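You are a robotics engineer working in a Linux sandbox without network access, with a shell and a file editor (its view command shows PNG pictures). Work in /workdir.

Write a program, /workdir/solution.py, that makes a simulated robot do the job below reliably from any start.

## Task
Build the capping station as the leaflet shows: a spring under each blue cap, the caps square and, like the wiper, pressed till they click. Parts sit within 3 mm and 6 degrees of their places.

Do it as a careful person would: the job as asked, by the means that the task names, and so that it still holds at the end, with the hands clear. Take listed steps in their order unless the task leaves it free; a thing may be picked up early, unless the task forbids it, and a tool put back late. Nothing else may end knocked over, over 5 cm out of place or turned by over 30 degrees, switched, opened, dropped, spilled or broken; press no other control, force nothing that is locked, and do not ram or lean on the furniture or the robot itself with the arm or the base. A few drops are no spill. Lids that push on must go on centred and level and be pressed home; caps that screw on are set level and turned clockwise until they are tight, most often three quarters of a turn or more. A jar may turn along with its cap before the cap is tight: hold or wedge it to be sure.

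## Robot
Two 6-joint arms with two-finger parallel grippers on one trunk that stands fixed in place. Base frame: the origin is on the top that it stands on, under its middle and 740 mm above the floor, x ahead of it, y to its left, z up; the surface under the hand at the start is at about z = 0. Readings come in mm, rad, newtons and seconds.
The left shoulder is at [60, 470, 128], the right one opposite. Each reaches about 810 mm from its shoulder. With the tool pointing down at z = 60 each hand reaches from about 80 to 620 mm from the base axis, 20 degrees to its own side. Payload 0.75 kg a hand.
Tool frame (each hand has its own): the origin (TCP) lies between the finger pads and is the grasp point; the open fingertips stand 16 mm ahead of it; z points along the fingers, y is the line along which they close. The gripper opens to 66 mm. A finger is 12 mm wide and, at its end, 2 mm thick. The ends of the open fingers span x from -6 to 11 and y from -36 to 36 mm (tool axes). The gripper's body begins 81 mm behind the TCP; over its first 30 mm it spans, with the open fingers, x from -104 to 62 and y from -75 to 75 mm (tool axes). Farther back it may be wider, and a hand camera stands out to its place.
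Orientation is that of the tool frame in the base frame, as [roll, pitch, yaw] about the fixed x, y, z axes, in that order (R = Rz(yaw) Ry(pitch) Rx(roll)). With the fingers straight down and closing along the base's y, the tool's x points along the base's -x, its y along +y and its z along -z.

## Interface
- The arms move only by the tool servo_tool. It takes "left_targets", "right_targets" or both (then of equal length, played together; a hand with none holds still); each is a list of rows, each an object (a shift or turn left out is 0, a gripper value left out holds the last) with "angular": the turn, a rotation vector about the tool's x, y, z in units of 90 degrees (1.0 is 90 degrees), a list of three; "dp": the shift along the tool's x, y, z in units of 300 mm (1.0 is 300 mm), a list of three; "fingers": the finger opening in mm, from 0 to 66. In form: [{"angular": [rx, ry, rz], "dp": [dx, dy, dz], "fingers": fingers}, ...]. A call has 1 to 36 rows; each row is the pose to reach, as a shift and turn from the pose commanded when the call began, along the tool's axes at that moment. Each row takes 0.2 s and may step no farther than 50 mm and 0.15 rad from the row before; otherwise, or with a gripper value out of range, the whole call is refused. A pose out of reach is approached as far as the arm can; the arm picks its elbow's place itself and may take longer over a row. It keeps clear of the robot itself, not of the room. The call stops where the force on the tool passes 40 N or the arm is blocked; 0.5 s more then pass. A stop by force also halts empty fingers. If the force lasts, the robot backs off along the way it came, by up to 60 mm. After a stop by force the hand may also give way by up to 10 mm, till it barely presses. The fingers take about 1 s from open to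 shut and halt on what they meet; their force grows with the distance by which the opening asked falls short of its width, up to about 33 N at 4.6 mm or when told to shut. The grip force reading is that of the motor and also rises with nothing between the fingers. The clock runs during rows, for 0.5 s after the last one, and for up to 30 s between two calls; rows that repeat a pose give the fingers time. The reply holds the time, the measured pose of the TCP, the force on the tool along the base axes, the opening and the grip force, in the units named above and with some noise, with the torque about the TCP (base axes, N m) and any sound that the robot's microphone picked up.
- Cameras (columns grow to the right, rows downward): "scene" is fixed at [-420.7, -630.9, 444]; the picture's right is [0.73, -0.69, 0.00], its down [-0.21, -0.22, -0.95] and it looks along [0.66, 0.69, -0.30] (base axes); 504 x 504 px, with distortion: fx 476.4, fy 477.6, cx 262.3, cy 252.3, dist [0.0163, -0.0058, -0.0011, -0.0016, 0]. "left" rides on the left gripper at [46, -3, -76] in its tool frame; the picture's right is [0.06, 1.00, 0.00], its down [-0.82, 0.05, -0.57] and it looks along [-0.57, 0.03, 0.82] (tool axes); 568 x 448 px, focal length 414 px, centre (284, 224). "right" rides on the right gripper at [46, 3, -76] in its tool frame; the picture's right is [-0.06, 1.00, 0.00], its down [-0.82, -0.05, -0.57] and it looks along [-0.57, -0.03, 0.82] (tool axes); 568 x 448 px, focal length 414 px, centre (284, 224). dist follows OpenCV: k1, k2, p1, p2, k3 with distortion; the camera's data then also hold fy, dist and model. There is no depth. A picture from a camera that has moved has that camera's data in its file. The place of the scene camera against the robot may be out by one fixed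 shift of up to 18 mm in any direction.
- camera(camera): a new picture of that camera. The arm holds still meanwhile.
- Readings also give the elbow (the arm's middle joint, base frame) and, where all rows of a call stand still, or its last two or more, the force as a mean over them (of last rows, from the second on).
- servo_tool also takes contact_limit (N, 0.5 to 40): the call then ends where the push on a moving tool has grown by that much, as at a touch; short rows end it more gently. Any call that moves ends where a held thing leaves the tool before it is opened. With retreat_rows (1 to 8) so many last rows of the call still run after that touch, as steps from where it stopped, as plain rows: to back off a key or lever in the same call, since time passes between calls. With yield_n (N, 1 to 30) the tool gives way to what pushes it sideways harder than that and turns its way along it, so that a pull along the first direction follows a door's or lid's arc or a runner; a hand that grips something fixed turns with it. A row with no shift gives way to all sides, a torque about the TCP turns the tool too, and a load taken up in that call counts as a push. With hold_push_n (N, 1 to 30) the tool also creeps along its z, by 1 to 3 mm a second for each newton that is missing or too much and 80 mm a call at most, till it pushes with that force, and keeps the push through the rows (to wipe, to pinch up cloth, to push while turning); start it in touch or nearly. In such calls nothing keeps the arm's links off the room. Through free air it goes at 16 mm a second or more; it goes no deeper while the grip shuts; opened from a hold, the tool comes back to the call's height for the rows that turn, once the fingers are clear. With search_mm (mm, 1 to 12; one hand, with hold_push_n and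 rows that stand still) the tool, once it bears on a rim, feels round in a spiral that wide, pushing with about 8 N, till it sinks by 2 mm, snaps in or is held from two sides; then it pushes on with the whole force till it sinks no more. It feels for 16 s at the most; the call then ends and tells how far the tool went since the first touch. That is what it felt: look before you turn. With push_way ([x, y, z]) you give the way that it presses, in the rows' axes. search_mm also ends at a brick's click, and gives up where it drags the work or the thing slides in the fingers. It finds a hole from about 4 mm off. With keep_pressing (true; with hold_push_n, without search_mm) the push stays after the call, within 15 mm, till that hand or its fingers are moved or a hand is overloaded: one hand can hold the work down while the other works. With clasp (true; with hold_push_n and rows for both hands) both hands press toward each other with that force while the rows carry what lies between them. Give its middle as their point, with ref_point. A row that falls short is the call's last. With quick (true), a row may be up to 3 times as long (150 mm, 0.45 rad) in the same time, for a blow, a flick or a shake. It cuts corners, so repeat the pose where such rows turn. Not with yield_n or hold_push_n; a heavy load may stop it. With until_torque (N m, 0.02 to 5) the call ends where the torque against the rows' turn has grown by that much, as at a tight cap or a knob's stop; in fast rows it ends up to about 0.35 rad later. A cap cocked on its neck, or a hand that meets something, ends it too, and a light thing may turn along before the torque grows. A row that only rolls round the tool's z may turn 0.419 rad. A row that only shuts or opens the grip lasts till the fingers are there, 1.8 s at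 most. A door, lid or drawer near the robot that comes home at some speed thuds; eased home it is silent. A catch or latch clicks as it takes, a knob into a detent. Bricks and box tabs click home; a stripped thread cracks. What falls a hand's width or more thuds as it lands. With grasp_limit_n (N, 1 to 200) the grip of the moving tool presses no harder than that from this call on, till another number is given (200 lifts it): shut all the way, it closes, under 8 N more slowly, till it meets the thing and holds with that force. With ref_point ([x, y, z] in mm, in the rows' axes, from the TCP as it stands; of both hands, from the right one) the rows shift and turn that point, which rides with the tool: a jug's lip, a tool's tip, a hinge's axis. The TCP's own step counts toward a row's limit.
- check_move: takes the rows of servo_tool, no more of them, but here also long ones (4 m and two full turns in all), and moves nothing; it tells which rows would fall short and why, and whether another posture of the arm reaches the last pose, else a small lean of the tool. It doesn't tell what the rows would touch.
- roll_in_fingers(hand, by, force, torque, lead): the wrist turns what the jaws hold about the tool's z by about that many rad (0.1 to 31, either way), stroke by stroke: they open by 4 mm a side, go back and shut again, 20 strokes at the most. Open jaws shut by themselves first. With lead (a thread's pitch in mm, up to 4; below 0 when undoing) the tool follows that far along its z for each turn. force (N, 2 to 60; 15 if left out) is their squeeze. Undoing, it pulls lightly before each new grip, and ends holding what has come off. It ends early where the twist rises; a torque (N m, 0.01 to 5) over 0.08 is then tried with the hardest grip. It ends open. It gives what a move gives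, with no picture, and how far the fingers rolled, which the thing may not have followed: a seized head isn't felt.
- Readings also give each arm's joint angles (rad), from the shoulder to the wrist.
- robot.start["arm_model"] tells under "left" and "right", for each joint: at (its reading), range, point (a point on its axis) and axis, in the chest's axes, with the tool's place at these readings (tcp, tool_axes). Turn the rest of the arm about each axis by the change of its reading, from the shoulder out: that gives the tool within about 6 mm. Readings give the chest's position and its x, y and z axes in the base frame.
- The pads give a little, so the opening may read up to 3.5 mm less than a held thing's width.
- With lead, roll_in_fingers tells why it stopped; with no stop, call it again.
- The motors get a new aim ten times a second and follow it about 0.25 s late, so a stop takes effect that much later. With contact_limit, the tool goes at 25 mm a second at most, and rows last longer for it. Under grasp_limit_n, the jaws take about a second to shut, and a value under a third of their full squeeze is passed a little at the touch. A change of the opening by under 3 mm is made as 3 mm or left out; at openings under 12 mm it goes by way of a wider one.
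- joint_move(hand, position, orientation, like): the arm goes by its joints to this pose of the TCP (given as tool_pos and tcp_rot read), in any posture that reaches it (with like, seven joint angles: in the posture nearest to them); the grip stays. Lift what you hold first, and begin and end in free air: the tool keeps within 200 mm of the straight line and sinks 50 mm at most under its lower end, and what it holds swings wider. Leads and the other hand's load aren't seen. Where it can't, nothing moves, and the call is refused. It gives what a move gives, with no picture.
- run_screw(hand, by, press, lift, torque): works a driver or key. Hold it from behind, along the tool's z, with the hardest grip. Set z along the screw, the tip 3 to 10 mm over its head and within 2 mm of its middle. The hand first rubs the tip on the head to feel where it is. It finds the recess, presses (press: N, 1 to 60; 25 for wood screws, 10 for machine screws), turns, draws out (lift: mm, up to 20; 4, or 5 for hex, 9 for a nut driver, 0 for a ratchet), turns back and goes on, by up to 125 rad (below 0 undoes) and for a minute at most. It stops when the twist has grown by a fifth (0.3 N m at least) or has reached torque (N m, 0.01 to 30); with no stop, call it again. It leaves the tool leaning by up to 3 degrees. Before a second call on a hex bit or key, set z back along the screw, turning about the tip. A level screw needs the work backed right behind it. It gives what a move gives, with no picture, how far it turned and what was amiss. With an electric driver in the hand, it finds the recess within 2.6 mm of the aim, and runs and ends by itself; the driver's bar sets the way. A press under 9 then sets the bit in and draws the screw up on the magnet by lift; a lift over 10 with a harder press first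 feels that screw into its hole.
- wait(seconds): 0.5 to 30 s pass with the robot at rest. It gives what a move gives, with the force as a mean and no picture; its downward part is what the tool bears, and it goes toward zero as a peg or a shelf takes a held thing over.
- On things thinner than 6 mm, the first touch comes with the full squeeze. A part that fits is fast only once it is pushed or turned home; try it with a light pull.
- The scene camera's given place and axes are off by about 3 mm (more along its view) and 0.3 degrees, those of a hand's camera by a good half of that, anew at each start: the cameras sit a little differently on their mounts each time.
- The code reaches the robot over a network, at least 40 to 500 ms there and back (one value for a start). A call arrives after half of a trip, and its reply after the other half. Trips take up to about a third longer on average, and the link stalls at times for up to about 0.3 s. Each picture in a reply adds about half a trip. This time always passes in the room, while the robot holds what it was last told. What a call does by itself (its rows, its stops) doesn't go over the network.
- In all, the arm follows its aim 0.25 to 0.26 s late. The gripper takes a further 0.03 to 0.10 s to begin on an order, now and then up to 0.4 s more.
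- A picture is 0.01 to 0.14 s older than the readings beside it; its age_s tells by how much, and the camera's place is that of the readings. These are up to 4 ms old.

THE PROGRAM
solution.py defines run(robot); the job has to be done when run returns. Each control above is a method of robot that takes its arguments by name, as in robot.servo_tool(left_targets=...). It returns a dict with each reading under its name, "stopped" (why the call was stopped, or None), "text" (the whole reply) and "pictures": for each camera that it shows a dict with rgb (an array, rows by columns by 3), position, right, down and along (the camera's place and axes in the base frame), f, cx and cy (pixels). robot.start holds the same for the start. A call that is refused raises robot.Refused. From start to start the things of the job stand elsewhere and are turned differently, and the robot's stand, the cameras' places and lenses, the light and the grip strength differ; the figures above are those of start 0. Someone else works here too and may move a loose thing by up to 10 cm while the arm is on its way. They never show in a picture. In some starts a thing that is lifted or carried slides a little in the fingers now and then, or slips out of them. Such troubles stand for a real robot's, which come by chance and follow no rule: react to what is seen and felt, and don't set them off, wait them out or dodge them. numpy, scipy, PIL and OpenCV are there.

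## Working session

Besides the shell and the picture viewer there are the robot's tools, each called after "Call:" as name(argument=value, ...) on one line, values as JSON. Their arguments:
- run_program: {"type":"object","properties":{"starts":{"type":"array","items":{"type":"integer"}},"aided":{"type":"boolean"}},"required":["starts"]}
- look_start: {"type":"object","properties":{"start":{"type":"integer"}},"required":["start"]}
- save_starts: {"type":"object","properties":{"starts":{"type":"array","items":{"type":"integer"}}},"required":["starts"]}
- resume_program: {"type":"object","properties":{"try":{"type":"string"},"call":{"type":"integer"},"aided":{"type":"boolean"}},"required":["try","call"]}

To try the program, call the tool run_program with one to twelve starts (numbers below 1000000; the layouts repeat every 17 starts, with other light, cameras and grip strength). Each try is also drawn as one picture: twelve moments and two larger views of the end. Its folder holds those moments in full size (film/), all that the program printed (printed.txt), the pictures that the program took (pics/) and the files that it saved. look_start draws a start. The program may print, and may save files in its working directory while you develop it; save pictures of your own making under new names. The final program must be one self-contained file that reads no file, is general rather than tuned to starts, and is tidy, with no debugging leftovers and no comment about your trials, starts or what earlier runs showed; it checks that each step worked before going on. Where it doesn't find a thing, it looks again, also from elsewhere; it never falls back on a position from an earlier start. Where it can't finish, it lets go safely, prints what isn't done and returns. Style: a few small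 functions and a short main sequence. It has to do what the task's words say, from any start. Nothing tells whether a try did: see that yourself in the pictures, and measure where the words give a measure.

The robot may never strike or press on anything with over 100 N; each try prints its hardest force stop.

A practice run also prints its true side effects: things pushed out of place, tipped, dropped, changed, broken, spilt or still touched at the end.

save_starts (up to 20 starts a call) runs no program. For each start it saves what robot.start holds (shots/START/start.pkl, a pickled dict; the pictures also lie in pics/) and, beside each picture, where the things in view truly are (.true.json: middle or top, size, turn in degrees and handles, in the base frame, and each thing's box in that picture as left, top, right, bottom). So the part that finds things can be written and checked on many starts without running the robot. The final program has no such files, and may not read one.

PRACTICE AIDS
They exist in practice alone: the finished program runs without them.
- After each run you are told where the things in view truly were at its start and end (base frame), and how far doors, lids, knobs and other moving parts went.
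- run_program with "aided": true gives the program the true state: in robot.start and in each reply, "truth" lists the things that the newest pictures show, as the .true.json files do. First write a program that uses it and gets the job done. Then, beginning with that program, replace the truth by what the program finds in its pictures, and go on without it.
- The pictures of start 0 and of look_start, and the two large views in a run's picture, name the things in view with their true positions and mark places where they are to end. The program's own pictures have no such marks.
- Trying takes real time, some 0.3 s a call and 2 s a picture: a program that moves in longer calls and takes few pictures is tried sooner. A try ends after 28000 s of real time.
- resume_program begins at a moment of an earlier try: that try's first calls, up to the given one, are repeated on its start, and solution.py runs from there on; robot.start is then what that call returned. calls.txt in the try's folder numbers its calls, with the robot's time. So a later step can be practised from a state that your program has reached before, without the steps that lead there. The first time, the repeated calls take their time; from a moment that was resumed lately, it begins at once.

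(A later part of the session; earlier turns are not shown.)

```bash
cd /workdir; ls runs/030_start412; ls runs/030_start412/film; cat runs/030_start412/printed.txt; cat src/*.py | sed -n 1,520p
```

```text
calls.txt
debug.txt
film
film.png
log.pkl
pics
printed.txt
solution.py
00_0s.png
01_39s.png
02_97s.png
03_147s.png
04_219s.png
05_332s.png
06_533s.png
07_740s.png
08_920s.png
09_1077s.png
10_1328s.png
11_1548s.png
564 The capping station is built.
"""Builds the capping station with two arms, guided by their hand cameras. Units: mm, rad, N."""
import collections
import contextlib
import functools
import itertools

import cv2
import numpy as np
from scipy.optimize import least_squares
from scipy.spatial.transform import Rotation


class Trouble(Exception):
    """A step did not work out, but may at another try."""


class Stuck(Exception):
    """The job cannot go on."""


# ---------------------------------------------------------------- poses (4 x 4 matrices)

def pose(shift=(0, 0, 0), turn=(0, 0, 0)):
    """The pose with this origin and this rotation vector."""
    m = np.eye(4)
    m[:3, :3] = cv2.Rodrigues(np.array(turn, float))[0]
    m[:3, 3] = shift
    return m


def shift(x=0.0, y=0.0, z=0.0):
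    return pose((x, y, z))


def about_x(angle):
    return pose(turn=(angle, 0, 0))


def about_y(angle):
    return pose(turn=(0, angle, 0))


def about_z(angle):
    return pose(turn=(0, 0, angle))


def inv(m):
    out = np.eye(4)
    out[:3, :3] = m[:3, :3].T
    out[:3, 3] = -m[:3, 3] @ m[:3, :3]
    return out


def apply(m, points):
    return np.asarray(points) @ m[:3, :3].T + m[:3, 3]


def twist(m):
    """Shift and rotation vector of a pose, as six numbers."""
    return np.r_[m[:3, 3], Rotation.from_matrix(m[:3, :3]).as_rotvec()]


def untwist(v):
    return pose(v[:3], v[3:])


def yaw_of(m):
    return np.arctan2(m[1, 0], m[0, 0])


norm = np.linalg.norm
deg = np.radians
DOWN = about_y(np.pi)


# ---------------------------------------------------------------- shapes

def prism(outline, low, high, edges="", solid=True, radius=None):
    """An upright prism. Edges that show in pictures: t top, b bottom, s sides, c coils (in a side view)."""
    return dict(outline=np.array(outline, float), low=low, high=high,
                edges=edges, solid=solid, radius=radius, colour=None)


def box(size, low, high, at=(0, 0), edges="tbs", solid=True):
    return prism(np.array([(1, 1), (-1, 1), (-1, -1), (1, -1)]) * size / 2 + at, low, high, edges, solid)


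def rod(radius, low, high, at=(0, 0), edges="tbs", solid=True):
    angles = np.arange(16) * np.pi / 8
    return prism(1.013 * radius * np.c_[np.cos(angles), np.sin(angles)] + at, low, high, edges, solid, radius)


def teeth(count, root, tip, high):
    angles = (np.arange(count)[:, None] + (-0.36, -0.13, 0.13, 0.36)).ravel() * 2 * np.pi / count
    radii = np.tile((root, tip, tip, root), count)
    return prism(np.c_[radii * np.cos(angles), radii * np.sin(angles)], 0, high, "t", False)


def frame(size, wall, low, high, at=(0, 0), outer="tbs", inner="tb"):
    """Four walls round an opening."""
    (sx, sy), (x, y) = size, at
    prisms = [box(size, low, high, at, outer, False),
              box((sx - 2 * wall, sy - 2 * wall), low, high, at, inner, False)]
    for side in (1, -1):
        prisms.append(box((wall, sy), low, high, (x + side * (sx - wall) / 2, y), ""))
        prisms.append(box((sx, wall), low, high, (x, y + side * (sy - wall) / 2), ""))
    return prisms


def along(a, b, step):
    count = max(1, int(norm(np.subtract(b, a)) / step + 0.4))
    return a + np.outer((np.arange(count) + 0.5) / count, np.subtract(b, a))


class Shape:
    """A thing made of upright prisms: edges to find in pictures, and solids that hide and obstruct."""

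    def __init__(self, prisms, step=2.0):
        self.prisms, self.step = prisms, step
        self.lines, self.solids, self.balls, corners = [], [], [], []
        for p in prisms:
            bottom, top = (np.c_[p["outline"], np.full(len(p["outline"]), p[k])] for k in ("low", "high"))
            corners += [bottom, top]
            for key, ring in (("b", bottom), ("t", top)):
                if key in p["edges"]:
                    self.lines += zip(ring, np.roll(ring, -1, 0))
            if "s" in p["edges"] and not p["radius"]:
                self.lines += zip(bottom, top)
            if p["solid"]:
                out = np.cross(np.roll(top, -1, 0) - top, (0, 0, 1))
                out /= norm(out, axis=1, keepdims=True)
                self.solids.append(np.vstack([np.c_[out, -(out * top).sum(1)],
                                              (0, 0, 1, -p["high"]), (0, 0, -1, p["low"])]))
                middle = (bottom + top).mean(0) / 2
                self.balls.append((middle, norm(top - middle, axis=1).max()))
        self.corners = np.vstack(corners)
        self.middle = (self.corners.min(0) + self.corners.max(0)) / 2
        self.size = np.ptp(self.corners, axis=0)
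        self.points, self.ways = self.sample(self.lines)

    def sample(self, lines):
        rows = [np.r_[p, (b - a) / norm(b - a)] for a, b in lines for p in along(a, b, self.step)]
        return np.hsplit(np.reshape(rows, (-1, 6)), 2)

    def edges(self, eye):
        """Points on the edges, and on the outlines of round prisms as seen from the eye."""
        lines = []
        for p in self.prisms:
            middle = p["outline"].mean(0)
            dx, dy = eye[:2] - middle
            if "c" in p["edges"] and abs(eye[2] - p["high"] / 2) < 0.7 * np.hypot(dx, dy):
                for z in np.linspace(p["low"], p["high"], 6)[1:-1]:
                    ring = np.c_[p["outline"], np.full(len(p["outline"]), z)]
                    lines += zip(ring, np.roll(ring, -1, 0))
            if p["radius"] and "s" in p["edges"] and np.hypot(dx, dy) > 1.5 * p["radius"]:
                for side in (1, -1):
                    angle = np.arctan2(dy, dx) + side * np.arccos(p["radius"] / np.hypot(dx, dy))
                    foot = middle + p["radius"] * np.array([np.cos(angle), np.sin(angle)])
                    lines.append((np.r_[foot, p["low"]], np.r_[foot, p["high"]]))
        points, ways = self.sample(lines)
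        return np.vstack([self.points, points]), np.vstack([self.ways, ways])

    def hides(self, points, eye, margin):
        """Whether the solids, grown by the margin, stand between each point and the eye."""
        hidden, rays = np.zeros(len(points), bool), (points - eye) / norm(points - eye, axis=1, keepdims=True)
        for planes, (middle, radius) in zip(self.solids, self.balls):
            near = (rays @ (middle - eye)) ** 2 > norm(middle - eye) ** 2 - (radius + 2 * abs(margin)) ** 2
            if near.any():
                depth = margin - points[near] @ planes[:, :3].T - planes[:, 3]
                rate = (eye - points[near]) @ planes[:, :3].T
                cross = depth / np.where(abs(rate) < 1e-9, 1e-9, rate)
                hidden[near] |= np.where(rate < 0, cross, 0).max(1) < np.where(rate > -1e-9, cross, 1).min(1)
        return hidden

    def distance(self, points):
        return np.min([(points @ s[:, :3].T + s[:, 3]).max(1) for s in self.solids], axis=0)


class Thing:
    """A shape at a place in the room."""

    def __init__(self, shape, place):
        self.shape, self.pose = shape, place

    @property
    def middle(self):
        return apply(self.pose, self.shape.middle)

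    def hides(self, points, eye, margin):
        into = inv(self.pose)
        return self.shape.hides(apply(into, points), apply(into, eye), margin)

    def distance(self, points):
        """How far the points are from it; a lower bound for those that are far away."""
        local = apply(inv(self.pose), np.reshape(points, (-1, 3)))
        gaps = (abs(local - self.shape.middle) - self.shape.size / 2).max(1)
        near = gaps < 40
        if near.any():
            gaps[near] = self.shape.distance(local[near])
        return gaps


# ---------------------------------------------------------------- the station and its parts
# The plate's frame: x away from the label, y toward the tray, z up from the table.

PLATE = Shape([
    box((127.5, 255.4), 0, 5.3, edges="t"), box((98.5, 223.4), 5.3, 10),
    box((10.2, 80.3), 5.3, 5.6, (-56.8, 55), "t"),                                          # label
    *frame((63, 47), 3.1, 10, 28.5, (8, 82)), *frame((47, 19), 3.2, 10, 18.8, (8, 38)),    # tray, slot
    *[rod(7, 10, 18.3, (12, y)) for y in (9, -97)], *[rod(3, 18.3, 36.2, (12, y)) for y in (9, -97)],
    rod(3, 10, 28.1, (-28, -44)), rod(11, 10, 16, (-30, -74.5), ""),                        # gear pin, idler
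    rod(12.3, 17.6, 33.4, (-35, -90.6)), box((7.2, 7.2), 10, 32, (-35, -106.8), "s"),       # motor
    *[rod(3.4, 5.3, 7.4, (x, y), "t") for x in (55.2, -55.2) for y in (120, -120)],         # screws
    *[box((7.5, 1.5), 10, 13.1, (45.8, y), "t") for y in range(-92, 49, 20)]], 3.0)        # ribs

PEGS = (36, 12, -12, -36)
LEAFLET_WIDTH, LEAFLET_SECTION = 420, [(0, 0), (194, 0), (141, 265)]

# Colours, as the least and the greatest redness, blueness and lightness. Steel is told by its glints instead.
ORANGE, RED = ((0.28, -9, -0.85), (9, -0.42, 9)), ((0.5, -0.42, -9), (9, 9, 9))
TEAL, BLUE = ((-9, -9, -9), (-0.4, 0.15, 9)), ((-9, 0.28, -9), (-0.1, 9, 9))
WHITE, STEEL = ((-0.08, -0.14, 0.12), (0.1, 0.04, 9)), None
POSTURES = np.eye(4), about_y(np.pi / 2), about_x(np.pi / 2), about_y(np.pi)  # upright, on a side, upturned


class Kind:
    """A sort of part. Its own frame lies under its middle, and along the plate's once it is seated."""

    def __init__(self, name, colour, shape, widths, height=0, depth=0,
                 postures=4, round_=False, clicks=False, squeeze=200):
        self.name, self.colour, self.shape, self.postures = name, colour, shape, POSTURES[:postures]
        self.round, self.clicks, self.squeeze = round_, clicks, squeeze
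        self.widths = widths    # the width between the fingers, for each of its axes that they may close along
        self.height = height    # where the fingers hold it
        self.depth = depth      # how far it slides down onto its seat
        self.turns = [about_z(a) for a in np.arange(0, 2 * np.pi, np.pi / (12 if round_ else 1))]

    def upright(self, rise):
        """Whether it stands about right when its z axis rises so much. Some parts are alike at both ends."""
        return (rise if len(self.postures) == 4 else abs(rise)) > 0.5

    def quarter_turns(self, axis, sign):
        """How many the hand has to give it to stand it up when this one of its axes points up or down."""
        if axis == 2:
            return 0 if self.upright(sign) else 2
        return 1 if self.round or "yx"[axis] in self.widths else 2


GEAR = Kind("gear", ORANGE, Shape([teeth(20, 16.1, 18.1, 7), rod(17.5, 0, 7, edges=""), rod(7.5, 7, 22),
                                   rod(3.15, 0, 22, edges="t", solid=False)]), dict(y=15), 15.5, 19, round_=True)
PAD = Kind("pad", WHITE, Shape([box((55.9, 39.9), 0, 32.4)]), dict(x=56, y=40, z=32), 26.5, 18.5, postures=3, squeeze=6)
FUNNEL = Kind("funnel", TEAL, Shape([box((63.2, 47.3), 0, 18.2), *frame((44, 28), 3.17, 18.2, 29.1, inner="t")]),
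              dict(y=47, z=29), 10, 14.5)
WIPER = Kind("wiper", RED, Shape([box((39.7, 11.8), -0.3, 20.6),
                                  *[box((33.8, 2.6), 20.6, 31, (0, y), "b") for y in (3, -3)],
                                  *[box((33.8, 0.1), 31, 32.2, (0, y), "t", False) for y in (3, -3)]], 1.5),
             dict(x=40, y=12), 17.5, 9, clicks=True)
SLED = Kind("sled", WHITE, Shape([box((40, 124), 0.4, 11.6),
                                  *[rod(3.35, 0, 11.6, (0, y), "t", False) for y in (53, -53)],
                                  *[rod(3.45, 11.6, 32.9, (0, y), "bs") for y in PEGS],
                                  *[rod(2.2, 32.9, 33.9, (0, y), "t") for y in PEGS]]), dict(x=40), 8, 18.5)
SPRING = Kind("spring", STEEL, Shape([rod(5.55, 1.2, 14.8, edges="tbsc"), rod(4.45, 1.2, 14.8, edges="t", solid=False),
                                      rod(6, 0, 15.4, edges="", solid=False)], 1.2),
              dict(y=12, z=15), 9.5, 22, postures=2, round_=True)
CAP = Kind("cap", BLUE, Shape([box((27.6, 17.6), 0, 12), rod(3.5, 0, 12, edges="b", solid=False),
                               *frame((24.5, 14.5), 2.17, 12, 16.7, inner="b")], 1.5),
           dict(x=28, y=18, z=17), 8, 7, clicks=True)
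STRIP = Kind("peg strip", ORANGE, Shape([box((36, 180), 0, 10),
                                         *[rod(3, 10, 15.5, (0, y), "ts") for y in (67.5, 22.5, -22.5, -67.5)]], 3.0),
             {}, postures=1)
KINDS = GEAR, STRIP, PAD, FUNNEL, WIPER, SLED, CAP, SPRING

# The leaflet's steps: each part, and its seat on the plate.
STEPS = [(GEAR, shift(-28, -44, 10)), (PAD, shift(8, 82, 10)), (FUNNEL, shift(8, 82, 29.7)), (WIPER, shift(8, 38, 10)),
         (SLED, shift(12, -44, 18.7)), *[(SPRING, shift(12, y - 44, 30.5)) for y in PEGS],
         *[(CAP, shift(12, y - 44, 45.7)) for y in PEGS]]


class Part(Thing):
    def __init__(self, kind, place):
        super().__init__(kind.shape, place)
        self.kind, self.grip = kind, None  # the grip is its pose in the frame of the tool that holds it

    def outline(self):
        """Points on it in the tool frame."""
        return apply(self.grip, np.vstack([self.shape.points[::5], self.shape.corners[::3]]))

    def squeezed(self, opening):
        """Its shape between the fingers: the foam pad gives way to them."""
        if self.kind is not PAD:
            return self.shape
        size = np.where(abs(self.grip[1, :3]) > 0.7, opening, self.shape.size)
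        return Shape([box(size[:2], 0, size[2])])


def rested(shape, place, floor=0.0):
    """The nearest pose in which the shape rests flat on a level floor."""
    axis = abs(place[2, :3]).argmax()
    up, middle = place[:3, axis] * np.sign(place[2, axis]), shape.middle
    pivot = np.cross(up, (0, 0, 1))
    level = pose(turn=pivot * np.arcsin(norm(pivot)) / (norm(pivot) + 1e-9)) @ place
    level = pose(apply(place, middle) - apply(level, middle)) @ level
    return shift(z=floor - apply(level, shape.corners)[:, 2].min()) @ level


def joined(station, part):
    """The station with this upright part built in."""
    place = inv(station.pose) @ part.pose
    prisms = [dict(p, outline=p["outline"] @ place[:2, :2].T + place[:2, 3], colour=part.kind.colour,
                   low=p["low"] + place[2, 3], high=p["high"] + place[2, 3]) for p in part.shape.prisms]
    return Thing(Shape(station.shape.prisms + prisms, 2.5), station.pose)


# ---------------------------------------------------------------- fitting shapes to pictures

FOCUS, CENTRE, PICTURE = 414.1, np.array([283.5, 223.5]), np.array([568, 448])
BORDER = 60
TABLE_COLOUR = np.array([0.175, -0.25])  # log(red / green) and log(blue / green) under white light
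# A finger's outline in the tool frame, less half the opening: outer edge, tip, inner edge.
FINGER = np.array([(23.8, 29.5, -55.5), (8.41, 0.55, 17.28), (-1.67, 0.24, 16.52), (-34.3, 8.5, -82.7)])


def project(points):
    return points[..., :2] / np.maximum(points[..., 2:], 1.0) * FOCUS + CENTRE


def finger_outlines(opening):
    return [(FINGER + (0, opening / 2, 0)) * (1, side, 1) for side in (1, -1)]


def derived(method):
    """A property that is kept for the last few views only, to save memory."""
    return property(functools.lru_cache(4)(method))


class View:
    """A picture from a hand's camera, with the joint readings at which it was taken."""

    def __init__(self, arm, rgb):
        self.arm, self.rgb, self.joints, self.opening = arm, rgb, arm.joints, arm.opening
        self.mask_fingers()

    def mask_fingers(self):
        fingers = np.zeros(self.rgb.shape[:2], np.uint8)
        for outline in finger_outlines(self.opening):
            cv2.fillPoly(fingers, [project(apply(inv(self.arm.mount), outline)).round().astype(np.int32)], 1)
        self.free = cv2.dilate(fingers, np.ones((9, 9))) == 0

    @property
    def tool(self):
        return self.arm.tool(self.joints)

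    @property
    def camera(self):
        return self.tool @ self.arm.mount

    @derived
    def image(self):
        return cv2.GaussianBlur(np.sqrt(self.rgb.astype(np.float32) + 8), (0, 0), 0.7)

    @derived
    def strengths(self):
        """The strength of edges at each pixel, for eight directions of their normal, with a wide border."""
        gx, gy = (cv2.Sobel(self.image, -1, *axis, scale=1 / 8) for axis in ((1, 0), (0, 1)))
        slopes = np.array([norm(gx * np.cos(a) + gy * np.sin(a), axis=2) for a in np.arange(8) * np.pi / 8], np.float32)
        strengths = slopes / (slopes + 0.6) * slopes / (slopes.max(0) + 1e-6)
        maps = [np.where(self.free, cv2.dilate(s, np.ones((2, 2))), 0.25) for s in strengths]
        return np.pad(maps, ((0, 0), (BORDER, BORDER), (BORDER, BORDER)), constant_values=0.25).astype(np.float16)

    @property
    def logs(self):
        return np.log(cv2.GaussianBlur(self.rgb.astype(np.float32), (0, 0), 1.0) + 6).transpose(2, 0, 1)

    def table_tint(self):
        r, g, b = self.logs
        tan = self.free & (r - b > 0.28) & (r - b < 0.8) & (r > g) & (g > 3.5)
        return np.c_[(r - g)[tan], (b - g)[tan]][::50]

    @derived
    def colours(self):
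        """Redness and blueness (0 for grey), lightness (0 for the table's), and where the table shows."""
        r, g, b = self.logs
        red, blue = r - g - self.arm.tint[0], b - g - self.arm.tint[1]
        table = self.free & (np.hypot(red - TABLE_COLOUR[0], blue - TABLE_COLOUR[1]) < 0.13)
        return red, blue, g - (np.percentile(g[table], 70) if table.sum() > 500 else 4.8), table

    def pixels(self, points):
        return project(apply(inv(self.camera), points))

    def shows(self, pixels):
        inside = ((pixels > 4) & (pixels < PICTURE - 5)).all(1)
        column, row = np.where(inside[:, None], pixels, 0).round().astype(int).T
        return inside & self.free[row, column]

    def ground(self, pixels, height=0.0):
        """Where the rays of these pixels meet a level plane."""
        camera, pixels = self.camera, np.reshape(pixels, (-1, 2))
        rays = np.c_[(pixels - CENTRE) / FOCUS, np.ones(len(pixels))] @ camera[:3, :3].T
        return camera[:3, 3] + rays * (height - camera[2, 3]) / np.minimum(rays[:, 2:], -0.05)


def visible_edges(view, shape, place, others):
    """The shape's edge points that show in the view, their pixels and the edges' normals there."""
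    camera = view.camera
    seen = inv(camera) @ place
    eye = inv(seen)[:3, 3]
    points, ways = shape.edges(eye)
    local = apply(seen, points)
    pixels = project(local)
    run = project(apply(seen, points + 0.1 * ways)) - pixels
    length = norm(run, axis=1)
    keep = (local[:, 2] > 20) & view.shows(pixels) & (length * local[:, 2] > 0.025 * FOCUS)
    keep[keep] = ~shape.hides(points[keep], eye, -0.25)
    for other in others:
        keep[keep] = ~other.hides(apply(place, points[keep]), camera[:3, 3], 0.7)
    return points[keep], pixels[keep], run[keep, ::-1] * (1, -1) / length[keep, None]


def edge_peaks(image, pixels, normals, reach):
    """Offsets and strengths (0 to 1) of the picture's edges along each normal."""
    offsets = np.arange(-reach - 1, reach + 1.01, 0.5)
    profile = 0
    for aside in (-1.5, 0, 1.5):
        grid = (pixels + aside * normals[:, ::-1] * (1, -1))[:, None] + offsets[:, None] * normals[:, None]
        profile = profile + cv2.remap(image, grid.astype(np.float32), None, cv2.INTER_LINEAR,
                                      borderMode=cv2.BORDER_REPLICATE).reshape(len(pixels), len(offsets), -1)
    slope = norm(profile[:, 4:] - profile[:, :-4], axis=2) / 6
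    before, here, after = slope[:, :-2], slope[:, 1:-1], slope[:, 2:]
    peak = (here >= before) & (here > after) & (here > 0.15)
    finer = 0.25 * (before - after) / np.minimum(before - 2 * here + after, -1e-6)
    return offsets[3:-3] + finer.clip(-0.5, 0.5), np.where(peak, here / (here + 0.6), 0)


def edge_terms(seen, points, pixels, normals, offsets, strengths, blur):
    """For each edge point: its slope against the pose, its miss in pixels, and its weight."""
    local = apply(seen, points)
    misses = offsets - ((project(local) - pixels) * normals).sum(1, keepdims=True)
    weights = strengths * np.exp(-0.5 * (misses / blur) ** 2)
    best = np.arange(len(points)), weights.argmax(1)
    pull = np.c_[normals, -(normals * local[:, :2]).sum(1) / local[:, 2]] * FOCUS / local[:, 2:] @ seen[:3, :3]
    return np.c_[pull, np.cross(points, pull)], misses[best], weights[best]


def fit(shape, guess, views, spread, reaches=(12, 6, 3), others=()):
    """Moves a shape onto its edges in the views. Gives its pose and the share of edges that match.

    The spread tells how far the guess may be off: six numbers, as a twist in the shape's frame.
    """
    place, prior = guess, np.diag(1 / np.square(spread))
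    for reach in reaches:
        found = []
        for view in views:
            points, pixels, normals = visible_edges(view, shape, place, others)
            if len(points) >= 8:
                found.append((inv(view.camera), points, pixels, normals,
                              *edge_peaks(view.image, pixels, normals, reach)))
        if not found:
            return place, 0.0
        for blur in np.geomspace(reach / 2, max(reach / 6, 0.7), 5):
            terms = [edge_terms(into @ place, *rest, blur) for into, *rest in found]
            slopes, misses, weights = (np.concatenate(t) for t in zip(*terms))
            weighted = slopes.T * weights / (1 + blur ** 2)
            step = np.linalg.solve(weighted @ slopes + prior, weighted @ misses - prior @ twist(inv(guess) @ place))
            place = place @ untwist(step)
    return place, np.mean((abs(misses) < 1) & (weights > 0))


def match_of(fitted):
    return fitted[1]


def search(shape, guesses, view, reach, others=(), count=3):
    """Slides each guess over the table by up to so many pixels. Gives those that meet the most edges."""
    results = []
    for guess in guesses:
        points, pixels, normals = visible_edges(view, shape, guess, others)
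        if len(points) < 15:
            continue
        total = np.zeros((2 * reach + 1, 2 * reach + 1), np.float32)
        bins = np.round(np.arctan2(normals[:, 1], normals[:, 0]) * 8 / np.pi).astype(int) % 8
        for k, (column, row) in zip(bins, np.ceil(pixels).astype(int) + BORDER - reach):
            total += view.strengths[k, row:row + len(total), column:column + len(total)]
        row, column = np.unravel_index(total.argmax(), total.shape)
        middle = apply(guess, points.mean(0))
        moved = view.ground(view.pixels(middle) + (column - reach, row - reach), middle[2])[0]
        results.append(((total.max() - 0.25 * len(points)) / len(points) ** 0.75, pose(moved - middle) @ guess))
    return [place for _, place in sorted(results, key=lambda r: -r[0])[:count]]


def locate(shape, guesses, views, reach, spread, others=()):
    """The best fit that a search in any of the views leads to, and its share of matching edges."""
    best = guesses[0], 0.0
    for _ in range(1 + (shape.size[1] > 3 * shape.size[0])):  # a long shape fits nearly as well when slid along itself
        best = max([best] + [fit(shape, guess, views, spread, (5, 3), others)
                             for view in views for guess in search(shape, guesses, view, reach, others)],
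                   key=match_of)
        guesses = [best[0] @ shift(y=y) for y in range(-60, 61, 12)]
    return best


def disc(width):
    return cv2.getStructuringElement(cv2.MORPH_ELLIPSE, (width, width))


def blobs(mask, smallest, joined=5):
    """The outlines of the mask's patches, largest first."""
    mask = cv2.morphologyEx(mask.astype(np.uint8), cv2.MORPH_OPEN, np.ones((2, 2)))
    mask = cv2.morphologyEx(mask, cv2.MORPH_CLOSE, disc(joined))
    outlines = cv2.findContours(mask, cv2.RETR_EXTERNAL, cv2.CHAIN_APPROX_NONE)[0]
    return [o[:, 0] for o in sorted(outlines, key=cv2.contourArea, reverse=True) if cv2.contourArea(o) >= smallest]


def footprint(points):
    """Pose (x along the short side), width and length of the least rectangle round the points."""
    middle, (a, b), angle = cv2.minAreaRect(points[:, :2].astype(np.float32))
    return pose((*middle, 0), (0, 0, deg(angle + 90 * (a > b)))), min(a, b), max(a, b)


# ---------------------------------------------------------------- the arms
```

```bash
cd /workdir; cat src/*.py | sed -n 520,1030p
```

```text
UPPER_ARM, ELBOW_SET, FOREARM, HAND = 300.0, 59.5, 300.0, 199.8
JOINT_LOW = np.array([-3.0, -1.7, 0.42, -2.0, 0.2, -2.97])
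JOINT_HIGH = np.array([3.0, 1.15, 3.0, 2.0, 2.14, 2.97])


def reading(reply, hand):
    return pose(reply[hand + "_tool_pos"], Rotation.from_euler("xyz", reply[hand + "_tcp_rot"]).as_rotvec())


class Kinematics:
    """An arm's geometry, with the errors of its base, its joint readings and its camera's mount."""

    def __init__(self, start, hand):
        self.hand, self.side = hand, 1 if hand == "left" else -1
        self.shoulder = np.array([60.0, 470.0 * self.side, 128.0])
        self.base, self.offsets = np.eye(4), np.zeros(6)
        camera = start["pictures"][hand]
        axes = Rotation.from_matrix(np.transpose([camera[k] for k in ("right", "down", "along")]))
        self.given_mount = self.mount = inv(reading(start, hand)) @ pose(camera["position"], axes.as_rotvec())

    def elbow(self, q):
        return pose(self.shoulder, (0, 0, q[0])) @ about_y(q[1]) @ pose((ELBOW_SET, 0, UPPER_ARM), (0, q[2], 0))

    def forward(self, q):
        return self.elbow(q) @ pose((0, 0, FOREARM), (0, 0, q[3])) @ about_y(q[4]) @ pose((0, 0, HAND), (0, 0, q[5]))

    def backward(self, tool):
        wrist = tool[:3, 3] - HAND * tool[:3, 2] - self.shoulder
        swing, out, far = np.arctan2(wrist[1], wrist[0]), np.hypot(*wrist[:2]), norm(wrist)
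        link = np.hypot(UPPER_ARM, ELBOW_SET)
        upper = np.arctan2(out, wrist[2]) - np.arccos(min(1, (link ** 2 + far ** 2 - FOREARM ** 2) / (2 * link * far)))
        fore = np.arctan2(out - link * np.sin(upper), wrist[2] - link * np.cos(upper))
        lift = upper - np.arctan2(ELBOW_SET, UPPER_ARM)
        r = about_y(-fore) @ about_z(-swing) @ tool
        return np.array([swing, lift, fore - lift, np.arctan2(r[1, 2], r[0, 2]),
                         np.arccos(r[2, 2].clip(-1, 1)), np.arctan2(r[2, 1], -r[2, 0])])

    def tool(self, joints):
        return self.base @ self.forward(joints + self.offsets)

    def solve(self, tool):
        return self.backward(inv(self.base) @ tool) - self.offsets


SAG = np.array([0, -18, -11.5, 0, 2.5, 0]) / 1000  # by how much each joint's aim has to lead to bear the arm's weight
SLACK = np.array([4.5, 12.5, 8, 3, 3, 5]) / 1000   # how far each joint trails its aim, by friction
STIFFNESS = 260e3                                  # of the shoulder and the elbow, N mm / rad
TO_MM = np.array([1, 1, 1, 100, 100, 100])         # weighs a twist's turn against its shift


class Arm(Kinematics):
    """An arm in motion. Its joints come to rest near their goal if they are given the right aim."""

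    def __init__(self, robot, hand):
        super().__init__(robot.start, hand)
        self.robot, self.held, self.clicked, self.tint, self.sag = robot, None, False, np.zeros(2), SAG
        self.read(robot.start)
        self.aim = self.goal = self.joints
        self.adrift = True  # whether the aim may differ from the pose that the robot holds as commanded

    def read(self, reply):
        self.joints = self.backward(reading(reply, self.hand))
        self.opening, self.push = reply[self.hand + "_opening"], reply[self.hand + "_wrist_force"][2]
        self.posture = reply[self.hand + "_joint angles"]
        self.clicked |= "snap" in str(reply.get("heard"))

    def anchor(self):
        """Makes the aim the commanded pose again, after a move that was cut short."""
        if self.adrift:
            tool = self.forward(self.aim)
            with contextlib.suppress(self.robot.Refused):
                self.read(self.robot.joint_move(hand=self.hand, position=list(tool[:3, 3]), like=self.posture,
                                                orientation=list(Rotation.from_matrix(tool[:3, :3]).as_euler("xyz"))))
                self.adrift = False

    @property
    def now(self):
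        return self.tool(self.joints)

    def look(self):
        return View(self, self.robot.camera(camera=self.hand)["pictures"][self.hand]["rgb"])

    def send(self, aims, fingers=None, **options):
        """Gives the joints these aims, one a row."""
        for first in range(0, len(aims), 36):
            batch, base = aims[first:first + 36], inv(self.forward(self.aim))
            steps = [twist(base @ self.forward(aim)) for aim in batch]
            rows = [dict(dp=list(s[:3] / 300), angular=list(s[3:] / (np.pi / 2))) for s in steps]
            if fingers is not None:
                rows[0]["fingers"] = float(fingers)
            try:
                reply = self.robot.servo_tool(**{self.hand + "_targets": rows}, **options)
            except self.robot.Refused as refusal:
                raise Trouble(f"a move was refused: {refusal}") from refusal
            self.read(reply)
            if reply["stopped"] or "out of reach" in reply["text"]:
                there = inv(self.forward(self.joints))
                nearest = min([self.aim, *batch], key=lambda aim: norm(twist(there @ self.forward(aim)) * TO_MM))
                self.aim = self.joints if "now the measured" in reply["text"] else nearest
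                self.goal, self.adrift = self.joints, True
                raise Trouble((reply["stopped"] or "a pose was out of reach").split(";")[0])
            self.aim = batch[-1]
            if self.held and self.opening < 4:
                raise Trouble(f"the {self.held.part.kind.name} is not between the fingers")

    def aim_for(self, joints, way=0):
        """The aim that takes the joints to these positions if they get there turning this way (1 or -1)."""
        return joints + self.sag + way * SLACK

    def rows(self, start, end, pace):
        """Joint positions from start to end, at most about pace mm apart and gentle at both ends."""
        a, b = self.forward(start), self.forward(end)
        turn = abs(end - start)[[0, 3, 5]].sum() + abs((end - start)[[1, 2, 4]].sum())
        count = int(1.6 * max(norm(a[:3, 3] - b[:3, 3]) * (1 + 0.1 * abs(end[0] - start[0])) / pace, turn / 0.13)) + 2
        return [start + (end - start) * (1 - np.cos(np.pi * i / count)) / 2 for i in range(1, count + 1)]

    def follow(self, path, fingers=None, pace=40):
        """Goes through free air along these joint positions."""
        self.anchor()
        way = np.clip((path[-1] - ([self.joints] + path)[-2]) / 0.002, -1, 1)
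        stops = [self.aim, *map(self.aim_for, path[:-1]), self.aim_for(path[-1], way)]
        self.send([row for a, b in zip(stops, stops[1:]) for row in self.rows(a, b, pace)], fingers)
        self.goal = path[-1]
        self.anchor()

    def glide(self, tool, pace, **options):
        """Goes on along a straight line, slowing down. Joints that have to turn round take up their slack first."""
        start, goal = self.tool(self.goal), self.solve(tool)
        move, way = twist(inv(start) @ tool), np.clip((goal - self.goal) / 0.003, -1, 1)
        shares = np.sin(np.linspace(0, np.pi / 2, int(max(norm(move[:3]) / pace, norm(move[3:]) / 0.02)) + 3))
        aims = [self.aim_for(self.solve(start @ untwist(move * share)), way) for share in shares]
        self.send(self.rows(self.aim, aims[0], 4 * pace)[1:] + aims[1:], **options)
        self.goal = goal

    def settle(self, tool, onward, point, tolerance):
        """Brings a point of the tool to rest exactly, with the slack taken up for going on to a second pose."""
        self.goal = self.solve(tool)
        way = np.where(self.solve(onward) - self.goal < -0.002, -1, 1)
        for attempt in range(5):
            aim, back = self.aim_for(self.goal, way), self.aim_for(self.goal, -way) - way * (0.4 * SLACK + 0.003)
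            self.send(self.rows(self.aim, back, 10) + list(np.linspace(back, aim, 5)))
            miss = apply(self.now, point) - apply(tool, point)
            print("    settle", miss, (self.joints - self.goal) * 1000, (self.sag - SAG) * 1000)
            if norm(miss * (1, 1, 0.3)) < tolerance * (1 + 0.15 * attempt):
                return
            self.sag = (self.sag + 0.4 * (self.goal - self.joints)).clip(SAG - 0.008, SAG + 0.008)

    def reach(self, tool, point):
        """Glides to a pose close by, makes up for a point of the tool ending too high or too low, and relaxes."""
        self.glide(tool, 1.8, contact_limit=15)
        for tolerance in (2, 2.5, 3, np.inf):
            blocked = self.push > 3.5
            self.relax()
            miss = apply(self.now - tool, point)[2]
            if abs(miss) < tolerance or blocked and miss > 0:
                break
            self.glide(shift(z=-0.7 * miss) @ self.now, 1)

    def stir(self, radius):
        """Circles the fingertips about their place with the wrist, widening out and closing in again."""
        self.send([self.aim + radius / HAND * np.sin(angle / 6) * np.array([0, 0, 0, np.cos(angle), np.sin(angle), 0])
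                   for angle in np.linspace(0, 6 * np.pi, 25)[1:]])

    def press(self, point, force):
        """Bears straight down on what a point of the tool rests on, and eases off: sounds are heard only in a call."""
        spot = self.joints + self.offsets
        levers = np.array([apply(self.forward(spot) - self.forward(spot + 1e-4 * axis), point)[2] / 1e-4
                           for axis in np.eye(6)])
        aim = self.aim_for(self.joints, np.clip(levers / 200, -1, 1)) + levers * force / STIFFNESS
        self.send([*np.linspace(self.aim, aim, 5)[1:], aim, aim, *np.linspace(aim, self.aim_for(self.joints), 4)])

    def relax(self):
        """Stops pushing on anything. A little of the joints' slack stays taken up, or they might slip back."""
        way = np.clip((self.aim - self.aim_for(self.joints)) / SLACK, -1, 1)
        self.send(self.rows(self.aim, self.aim_for(self.joints, 0.3 * way), 5))
        self.goal = self.joints

    def rise(self, height):
        self.glide(shift(z=height) @ self.tool(self.goal), 3.5)

    def fingers(self, opening, squeeze=200):
        self.send([self.aim], opening, grasp_limit_n=squeeze)


# ---------------------------------------------------------------- calibration on the plate

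SURE = 0.68  # the share of its edges that match where the plate is truly found
Sighting = collections.namedtuple("Sighting", "match view camera")  # the camera's pose is in the plate's frame


def sighted(view, place, match):
    return Sighting(match, view, inv(place) @ view.camera)


def fit_mount(arm, views):
    """Finds how the camera sits on its mount from where the fingers appear."""
    fingers = Shape([box((1, 1), 0, 1, edges="", solid=False)])
    fingers.points, fingers.ways = fingers.sample(
        [line for f in finger_outlines(arm.opening)
         for line in ((0.5 * (f[0] + f[1]), f[1]), (f[1], f[2]), (f[2], 0.5 * (f[2] + f[3])))])
    shifts = []
    for view in views:
        view.free = np.ones_like(view.free)
        found, _ = max((fit(fingers, view.tool @ pose(off), [view], (2, 2, 3, 0.003, 0.003, 0.003), (24, 12, 6, 3))
                        for off in itertools.product((-4, 0, 4), repeat=3)), key=match_of)
        shifts.append(twist(inv(found) @ view.tool))
    arm.given_mount = arm.mount = untwist(np.median(shifts, axis=0)) @ arm.mount
    for view in views:
        view.mask_fingers()


def find_plate(view):
    """The best sighting of the plate in a view that may be degrees off."""
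    red, blue, light, _ = view.colours
    best = np.eye(4), 0.0
    for outline in blobs(view.free & (blue - red > -0.12) & (light > -1.7) & (light < 0.5), 9000)[:2]:
        place, width, length = footprint(view.ground(outline, 5))
        if not (100 < width < 190 and 170 < length < 340):
            continue
        for turn, dx, dy in itertools.product((0, np.pi), (-7, 7), {-9, 9, (length - 255) / 2, (255 - length) / 2}):
            guess = place @ pose((dx, dy, 0), (0, 0, turn))
            best = max(best, fit(PLATE, guess, [view], (12, 12, 15, 0.07, 0.07, 0.07), (24, 12, 6, 3)), key=match_of)
            if match_of(best) > SURE + 0.08:
                return sighted(view, *best)
    return sighted(view, *best)


class Calibration:
    """Finds the plate's pose and the arms' errors that explain all sightings of the plate."""

    SPREAD = np.array([(0.02, 0.01, 0.008, 0.06, 0.03, 0.05),     # joint offsets
                       (0.5, 0.7, 0.7, 0.003, 0.003, 0.003),      # camera mount
                       (5.0, 3.0, 1.5, 0.003, 0.005, 0.002)])     # base
    NOISE = np.array([0.4, 0.4, 0.4, 0.003, 0.003, 0.003])

    def __init__(self, arms):
        self.arms, self.sightings, self.values = arms, [], np.zeros(3 + 2 * self.SPREAD.size)
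        self.adopt(self.values)

    def adopt(self, values):
        self.plate = pose((values[0], values[1], 0), (0, 0, values[2] / 100))
        for arm, (offsets, mount, base) in zip(self.arms, values[3:].reshape(2, 3, 6) * self.SPREAD):
            arm.offsets, arm.mount = offsets, arm.given_mount @ untwist(mount)
            arm.base = pose(arm.shoulder) @ untwist(base) @ pose(-arm.shoulder)

    def miss(self, sighting):
        return twist(sighting.camera @ inv(sighting.view.camera) @ self.plate) / self.NOISE

    def costs(self, values):
        self.adopt(values)
        misses = np.concatenate([self.miss(sighting) for sighting in self.sightings])
        return np.r_[values[3:], misses / (1 + (misses / 3) ** 2) ** 0.25]

    def count(self, arm):
        return sum(sighting.view.arm is arm for sighting in self.sightings)

    def add(self, new):
        """Takes in a sighting. While the sightings disagree, the least sure of those that are off is left out."""
        if not self.sightings:
            plate = new.view.camera @ inv(new.camera)
            self.values[:3] = plate[0, 3], plate[1, 3], 100 * yaw_of(plate)
        self.sightings.append(new)
        start = self.values
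        while self.sightings:
            self.values = least_squares(self.costs, start, max_nfev=25, ftol=1e-4).x
            self.adopt(self.values)
            odd = [sighting for sighting in self.sightings if abs(self.miss(sighting)).max() > 8]
            if not odd:
                break
            doubtful = min(odd, key=lambda sighting: sighting.match)
            self.sightings = [sighting for sighting in self.sightings if sighting is not doubtful]


# ---------------------------------------------------------------- keeping clear of things

# Sections of a finger: z, least and greatest x, and inner and outer y beyond half the opening.
FINGER_SECTIONS = [(17.3, -2, 8.5, 0, 1.5), (11, -4, 10, 0.3, 3.5), (5, -6, 11, 0.5, 5.5), (-2, -8, 13, 1, 8),
                   (-10, -11, 15, 2, 12), (-20, -17, 17.5, 3, 17), (-35, -27, 27, 3, 26), (-53, -22, 22, 3, 28)]
# Rail, camera, bracket and wrist, as boxes in the tool frame.
HAND_BOXES = [((-36, 26), (-76, 76), (-104, -71)), ((40, 63), (-12, 12), (-94, -70)),
              ((-117, -40), (-24, 24), (-136, -94)), ((-40, 30), (-35, 35), (-225, -104))]
GUARD = Shape([rod(100, -128, 55), rod(82, 55, 105)])  # round each shoulder: the robot lets no hand in here
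READY = np.array([0, -0.17, 1.67, 0, 1.64, 0])  # a raised posture, good for swinging round
# Ways to leave a place: straight up by so much, and then such a share of the way to the raised posture.
EXITS = [(0, 0), (30, 0), (70, 0), (0, 0.15), (30, 0.3), (0, 0.5), (30, 0.6), (0, 1)]


@functools.cache
def hand_points(opening):
    """Points on the hand in the tool frame; the fourth column is the distance that each has to keep."""
    points = [(x, side * (y + opening / 2), z, 0.07 * (17.3 - z))
              for z, x0, x1, *ys in FINGER_SECTIONS for x in np.linspace(x0, x1, 3) for y in ys for side in (1, -1)]
    for spans in HAND_BOXES:
        points += itertools.product(*[np.linspace(a, b, 2 + (b - a) // 40) for a, b in spans], [8])
    return np.array(points)


class Room:
    """What is known of the table and of the things on it."""

    def __init__(self, arms):
        self.plate, self.sides, self.parts = None, None, []
        self.fixtures = [Thing(Shape([rod(50, 0, 75), rod(38, 75, 130)]), np.eye(4)),
                         Thing(Shape([rod(22, 0, 900)]), pose((0, 0, 90), (0, -0.2, 0)))]
        self.fixtures += [Thing(Shape([rod(110, 0, 22), rod(62, 22, 130)]), shift(*arm.shoulder[:2])) for arm in arms]

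    def enclose(self, sides, leaflet):
        """Adds the leaflet, the wall behind it and the wall at the table's left side."""
        self.sides = sides
        self.fixtures += [leaflet, Thing(Shape([box((100, 3000), 0, 900)]), shift(leaflet.middle[0] + 150)),
                          Thing(Shape([box((3000, 100), 0, 900)]), shift(0, sides[1] + 45))]

    def near(self, spot, distance, but=None):
        return [thing for thing in self.things(but) if thing.distance(spot)[0] < distance]

    def things(self, but=None):
        return [t for t in [self.plate, *self.fixtures, *self.parts] if t and t is not but]

    def clearance(self, arm, joints, opening, load=None, but=None, floor=0):
        """The least distance of the arm, and of a load given as points in the tool frame, from everything."""
        points = hand_points(round(opening))
        if load is not None:
            points = np.vstack([points, np.c_[load, np.zeros(len(load))]])
        forearm = apply(arm.elbow(joints + arm.offsets), [(0, 0, 0), (0, 0, 100), (0, 0, 200)])
        spots, keep = np.vstack([apply(arm.tool(joints), points[:, :3]), forearm]), np.r_[points[:, 3], 50, 35, 35]
        gaps = np.min([spots[:, 2] - floor] + [thing.distance(spots) for thing in self.things(but)], axis=0)
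        guarded = Thing(GUARD, pose(arm.shoulder)).distance(apply(arm.forward(joints), points[:, :3]))
        return min((gaps - keep).min(), (guarded - points[:, 3]).min())

    def route(self, arm, goal, opening):
        """A way through free air to the goal: up, across and down, as low as is safe above any loose part."""
        part = arm.held and arm.held.part
        measure = functools.partial(self.clearance, arm, opening=max(opening, arm.opening),
                                    load=part and part.outline(), but=part, floor=25)

        def free(a, b, need):
            return all(measure(q) > need for q in np.linspace(a, b, 3 + int(20 * abs(a - b).max())))

        def exits(q):
            for rise, share in EXITS:
                top = arm.solve(shift(z=rise) @ arm.tool(q))
                high = top + share * (READY - top) * (0, 1, 1, 1, 1, 0)
                if not rise or reachable(top):
                    yield [q] + [top] * (rise > 0) + [high] * (share > 0)

        tight = min(15, measure(arm.joints) - 3, measure(goal) - 3)
        ups, downs = ([way for way in exits(q) if all(free(a, b, tight) for a, b in zip(way, way[1:]))]
                      for q in (arm.joints, goal))
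        for need in (15, tight):
            for i, k in sorted(itertools.product(range(len(ups)), range(len(downs))), key=sum):
                if free(ups[i][-1], downs[k][-1], need):
                    return ups[i][1:] + downs[k][::-1]
        raise Trouble(f"no free way for the {arm.hand} arm")


def reachable(joints):
    return bool((joints > JOINT_LOW).all() and (joints < JOINT_HIGH).all())


def gaze(point, heading, tilt, distance):
    """The tool pose at which the point shows clear of the fingers, so far from the camera."""
    return pose(point, (0, 0, heading)) @ about_y(tilt) @ DOWN @ shift(0.33 * distance - 46, 0, 76 - 0.94 * distance)


# ---------------------------------------------------------------- finding things in pictures

GRID = np.mgrid[:PICTURE[1]:2, :PICTURE[0]:2][::-1].transpose(1, 2, 0)
Hint = collections.namedtuple("Hint", "colour spot size")
Guess = collections.namedtuple("Guess", "score match part")


def coloured(view, colour):
    return view.free & (cv2.inRange(np.dstack(view.colours[:3]), *colour) > 0)


def find_sides(views):
    """The least and the greatest y of the table."""
    tops = [cv2.erode(view.colours[3].astype(np.uint8), np.ones((9, 9)))[::2, ::2] > 0 for view in views]
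    return np.percentile(np.vstack([view.ground(GRID[top]) for view, top in zip(views, tops)])[:, 1], (0.1, 99.9))


def find_leaflet(views, plate):
    """The leaflet's stand, from the white sheet's lower edge: the one edge that all views put in the same place."""
    points = np.vstack([np.zeros((0, 3))] + [view.ground(outline[view.shows(outline + 6) & view.shows(outline - 6)])
                                            for view in views for outline in blobs(coloured(view, WHITE), 5000, 9)])
    points = points[(points[:, 0] > plate[0, 3] + 90) & (points[:, 0] < 800)]

    def votes(yaw):
        return np.convolve(np.histogram(apply(about_z(-yaw), points)[:, 0], 1000, (0, 1000))[0], np.ones(5), "same")

    yaw = max(deg(np.arange(-25, 25, 0.5)), key=lambda yaw: votes(yaw).max())
    counts = votes(yaw)
    if counts.max() < 150:
        raise Trouble("the leaflet was not found")
    edge = apply(inv(about_z(yaw) @ shift(counts.argmax())), points)
    seen = np.histogram(edge[abs(edge[:, 0]) < 3, 1], 300, (-600, 600))[0] > 0
    cover = np.convolve(seen, np.ones(LEAFLET_WIDTH // 4), "same")
    middles = 4 * np.nonzero(cover >= cover.max() - 1)[0] - 598
    half = (LEAFLET_WIDTH + np.ptp(middles)) / 2
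    return Thing(Shape([prism(LEAFLET_SECTION, -half, half)]),
                 about_z(yaw) @ pose((counts.argmax() - 2, middles.mean(), 0), (np.pi / 2, 0, 0)))


def unexplained(view, room, colour):
    """Where the view shows nothing known that might pass for this colour. Anything that shines may pass for white."""
    points, eye, shiny = view.ground(GRID), view.camera[:3, 3], colour in (WHITE, STEEL)
    details = [p for p in room.plate.shape.prisms[2:] if p["colour"] is colour or shiny and p["colour"] is not WHITE]
    details += [*frame((127.5, 255.4), 14.5 if colour is WHITE else 0.1, 0, 5.3), *frame((98.5, 223.4), 0.1, 5.3, 10)]
    others = room.fixtures + [part for part in room.parts if shiny or part.kind.colour is colour]
    free = (points[:, 0] > -30) & (points[:, 1] > room.sides[0] + 8) & (norm(points - eye, axis=1) < 600)
    for thing, margin in [(Thing(Shape(details, 99), room.plate.pose), 1.5), *[(other, 3.5) for other in others]]:
        free[free] = ~thing.hides(points[free], eye, margin)
    free = view.free & np.kron(free.reshape(GRID.shape[:2]), np.ones((2, 2), np.uint8))
    return cv2.erode(free, np.ones((3, 3)), borderValue=0) > 0


def hints(view, room, colours):
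    """Where the view shows something of these colours that is not yet known."""
    scale, found = FOCUS / (1.1 * view.camera[2, 3]), []
    for colour in colours:
        unknown = unexplained(view, room, colour)
        if colour is STEEL:
            light = np.log(cv2.GaussianBlur(view.rgb.mean(2, dtype=np.float32), (0, 0), 0.5) + 120)
            glints = cv2.morphologyEx(light, cv2.MORPH_TOPHAT, disc(2 * int(scale) + 3))
            glints = cv2.GaussianBlur((glints - 0.06).clip(0, 0.25) * unknown, (0, 0), 3.3 * scale)
            peaks = glints == cv2.dilate(glints, np.ones((int(20 * scale),) * 2))
            rows, columns = np.nonzero(peaks & (glints > 0.015))
            found += [Hint(colour, spot, 15) for spot in view.ground(np.c_[columns, rows], 10)]
        else:
            least = (300 if colour is WHITE else 50) * scale ** 2
            patches = [footprint(view.ground(outline, 10))
                       for outline in blobs(coloured(view, colour) & unknown, least, 2 * int(2.5 * scale) + 1)]
            found += [Hint(colour, place[:3, 3] + (0, 0, 10), length) for place, _, length in patches if length < 230]
    return found


def floors(station, view, pixel):
    """The heights of the table, and of the station's wide faces that a thing at this pixel may stand on."""
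    def under(face):
        x, y, _ = apply(inv(station.pose), view.ground(pixel, face["high"] + 10)[0])
        return cv2.pointPolygonTest(face["outline"].astype(np.float32), (x, y), True) > -15

    return {0} | {p["high"] for p in station.shape.prisms if np.ptp(p["outline"], axis=0).min() > 30 and under(p)}


def crossing(views, spots):
    """Where the lines of sight from the views to these spots come closest."""
    rays = [spot - view.camera[:3, 3] for view, spot in zip(views, spots)]
    across = [1.002 * np.eye(3) - np.outer(ray, ray) / (ray @ ray) for ray in rays]
    return np.linalg.solve(sum(across), sum(m @ spot for m, spot in zip(across, spots)))


def judge(kind, place, views, others):
    """How well a part at this pose explains the views, each of which may be a little off."""
    match = np.mean([fit(kind.shape, place, [view], (1, 1, 1, 0.01, 0.01, 0.01), (4, 3), others)[1] for view in views])
    length = np.mean([len(visible_edges(view, kind.shape, place, others)[0]) for view in views]) * kind.shape.step
    return Guess((match - 0.3) * (2 * length) ** 0.25 + 0.1 * kind.upright(place[2, 2]), match, Part(kind, place))


def level_guesses(kind, views, spots, room, others):
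    """How the spots, one in each view, are explained by a part that rests on one of its faces."""
    pixel = views[-1].pixels(spots[-1])
    for floor, posture in itertools.product(floors(room.plate, views[-1], pixel), kind.postures):
        lying = rested(kind.shape, posture, floor)
        x, y, z = apply(lying, kind.shape.middle)
        spot, up = views[-1].ground(pixel, z)[0] * (1, 1, 0), abs(posture[2, :3])
        starts = [pose(spot, (0, 0, yaw)) @ shift(-x, -y) @ lying
                  for yaw in np.arange(0, np.pi * (2 - up[2]), 4 / norm(kind.shape.size))]
        place, _ = locate(kind.shape, starts, views, 22, np.r_[4 - 3 * up, 0.01 + 0.15 * up], others)
        yield judge(kind, rested(kind.shape, place, floor), views, others)


def askew_guess(kind, views, spots, others):
    """How they are explained by a part that lies anyhow. With so much freedom, a match counts for less."""
    middle, spread = crossing(views, spots), (6, 6, 6, 0.3, 0.3, 0.3)
    starts = [pose(middle, turn) @ pose(-kind.shape.middle) for turn in Rotation.random(1500, 0).as_rotvec()]
    starts = [start for start in starts if start[2, 2] > 0 or len(kind.postures) == 4]
    rough = [fit(kind.shape, start, [view], spread, others=others)
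             for view in views[-2:] for start in search(kind.shape, starts, view, 20, others, 40)]
    fits = [fit(kind.shape, place, views, spread, (16, 8, 4, 3), others)
            for place, _ in sorted(rough, key=match_of, reverse=True)[:12]]
    best = max((judge(kind, place, views, others) for place, _ in fits),
               key=lambda guess: guess.score, default=Guess(-np.inf, 0, None))
    return Guess(best.score - 0.3, best.match - 0.12, best.part)


def identify(hint, views, room):
    """The part that is at a hint, if any. Takes as many of the close views as it needs to be sure."""
    kinds, others = [kind for kind in KINDS if kind.colour is hint.colour], room.near(hint.spot, 40 + hint.size / 2)
    slack = 25 + 25 * (room.plate.distance(hint.spot)[0] < 10)  # on the station it may lie higher than it seems
    seen, spots, guesses = [], [], []
    for count, view in enumerate(views, 1):
        near = [h.spot for h in hints(view, room, [hint.colour]) if norm(h.spot - hint.spot) < slack + h.size / 2]
        if near:
            seen.append(view)
            spots.append(min(near, key=lambda spot: norm(spot - hint.spot)))
        if count > 2 * len(seen) + 1:
            break
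        if near and len(seen) > 1:
            guesses = [guess for kind in kinds for guess in level_guesses(kind, seen, spots, room, others)]
            second, best = sorted(guesses, key=lambda guess: guess.score)[-2:]
            print("    inspected", best.part.kind.name, round(best.match, 2), best.part.middle, best.part.pose[2, :3], len(seen))
            if best.match > 0.72 and best.score > second.score + 0.3:
                return best.part
    if guesses:
        best = max(guesses + [askew_guess(kind, seen, spots, others) for kind in kinds], key=lambda guess: guess.score)
        print("    at last", best.part.kind.name, round(best.match, 2), best.part.middle, best.part.pose[2, :3], len(seen))
        return best.part if best.match > 0.57 else None
    return None
```

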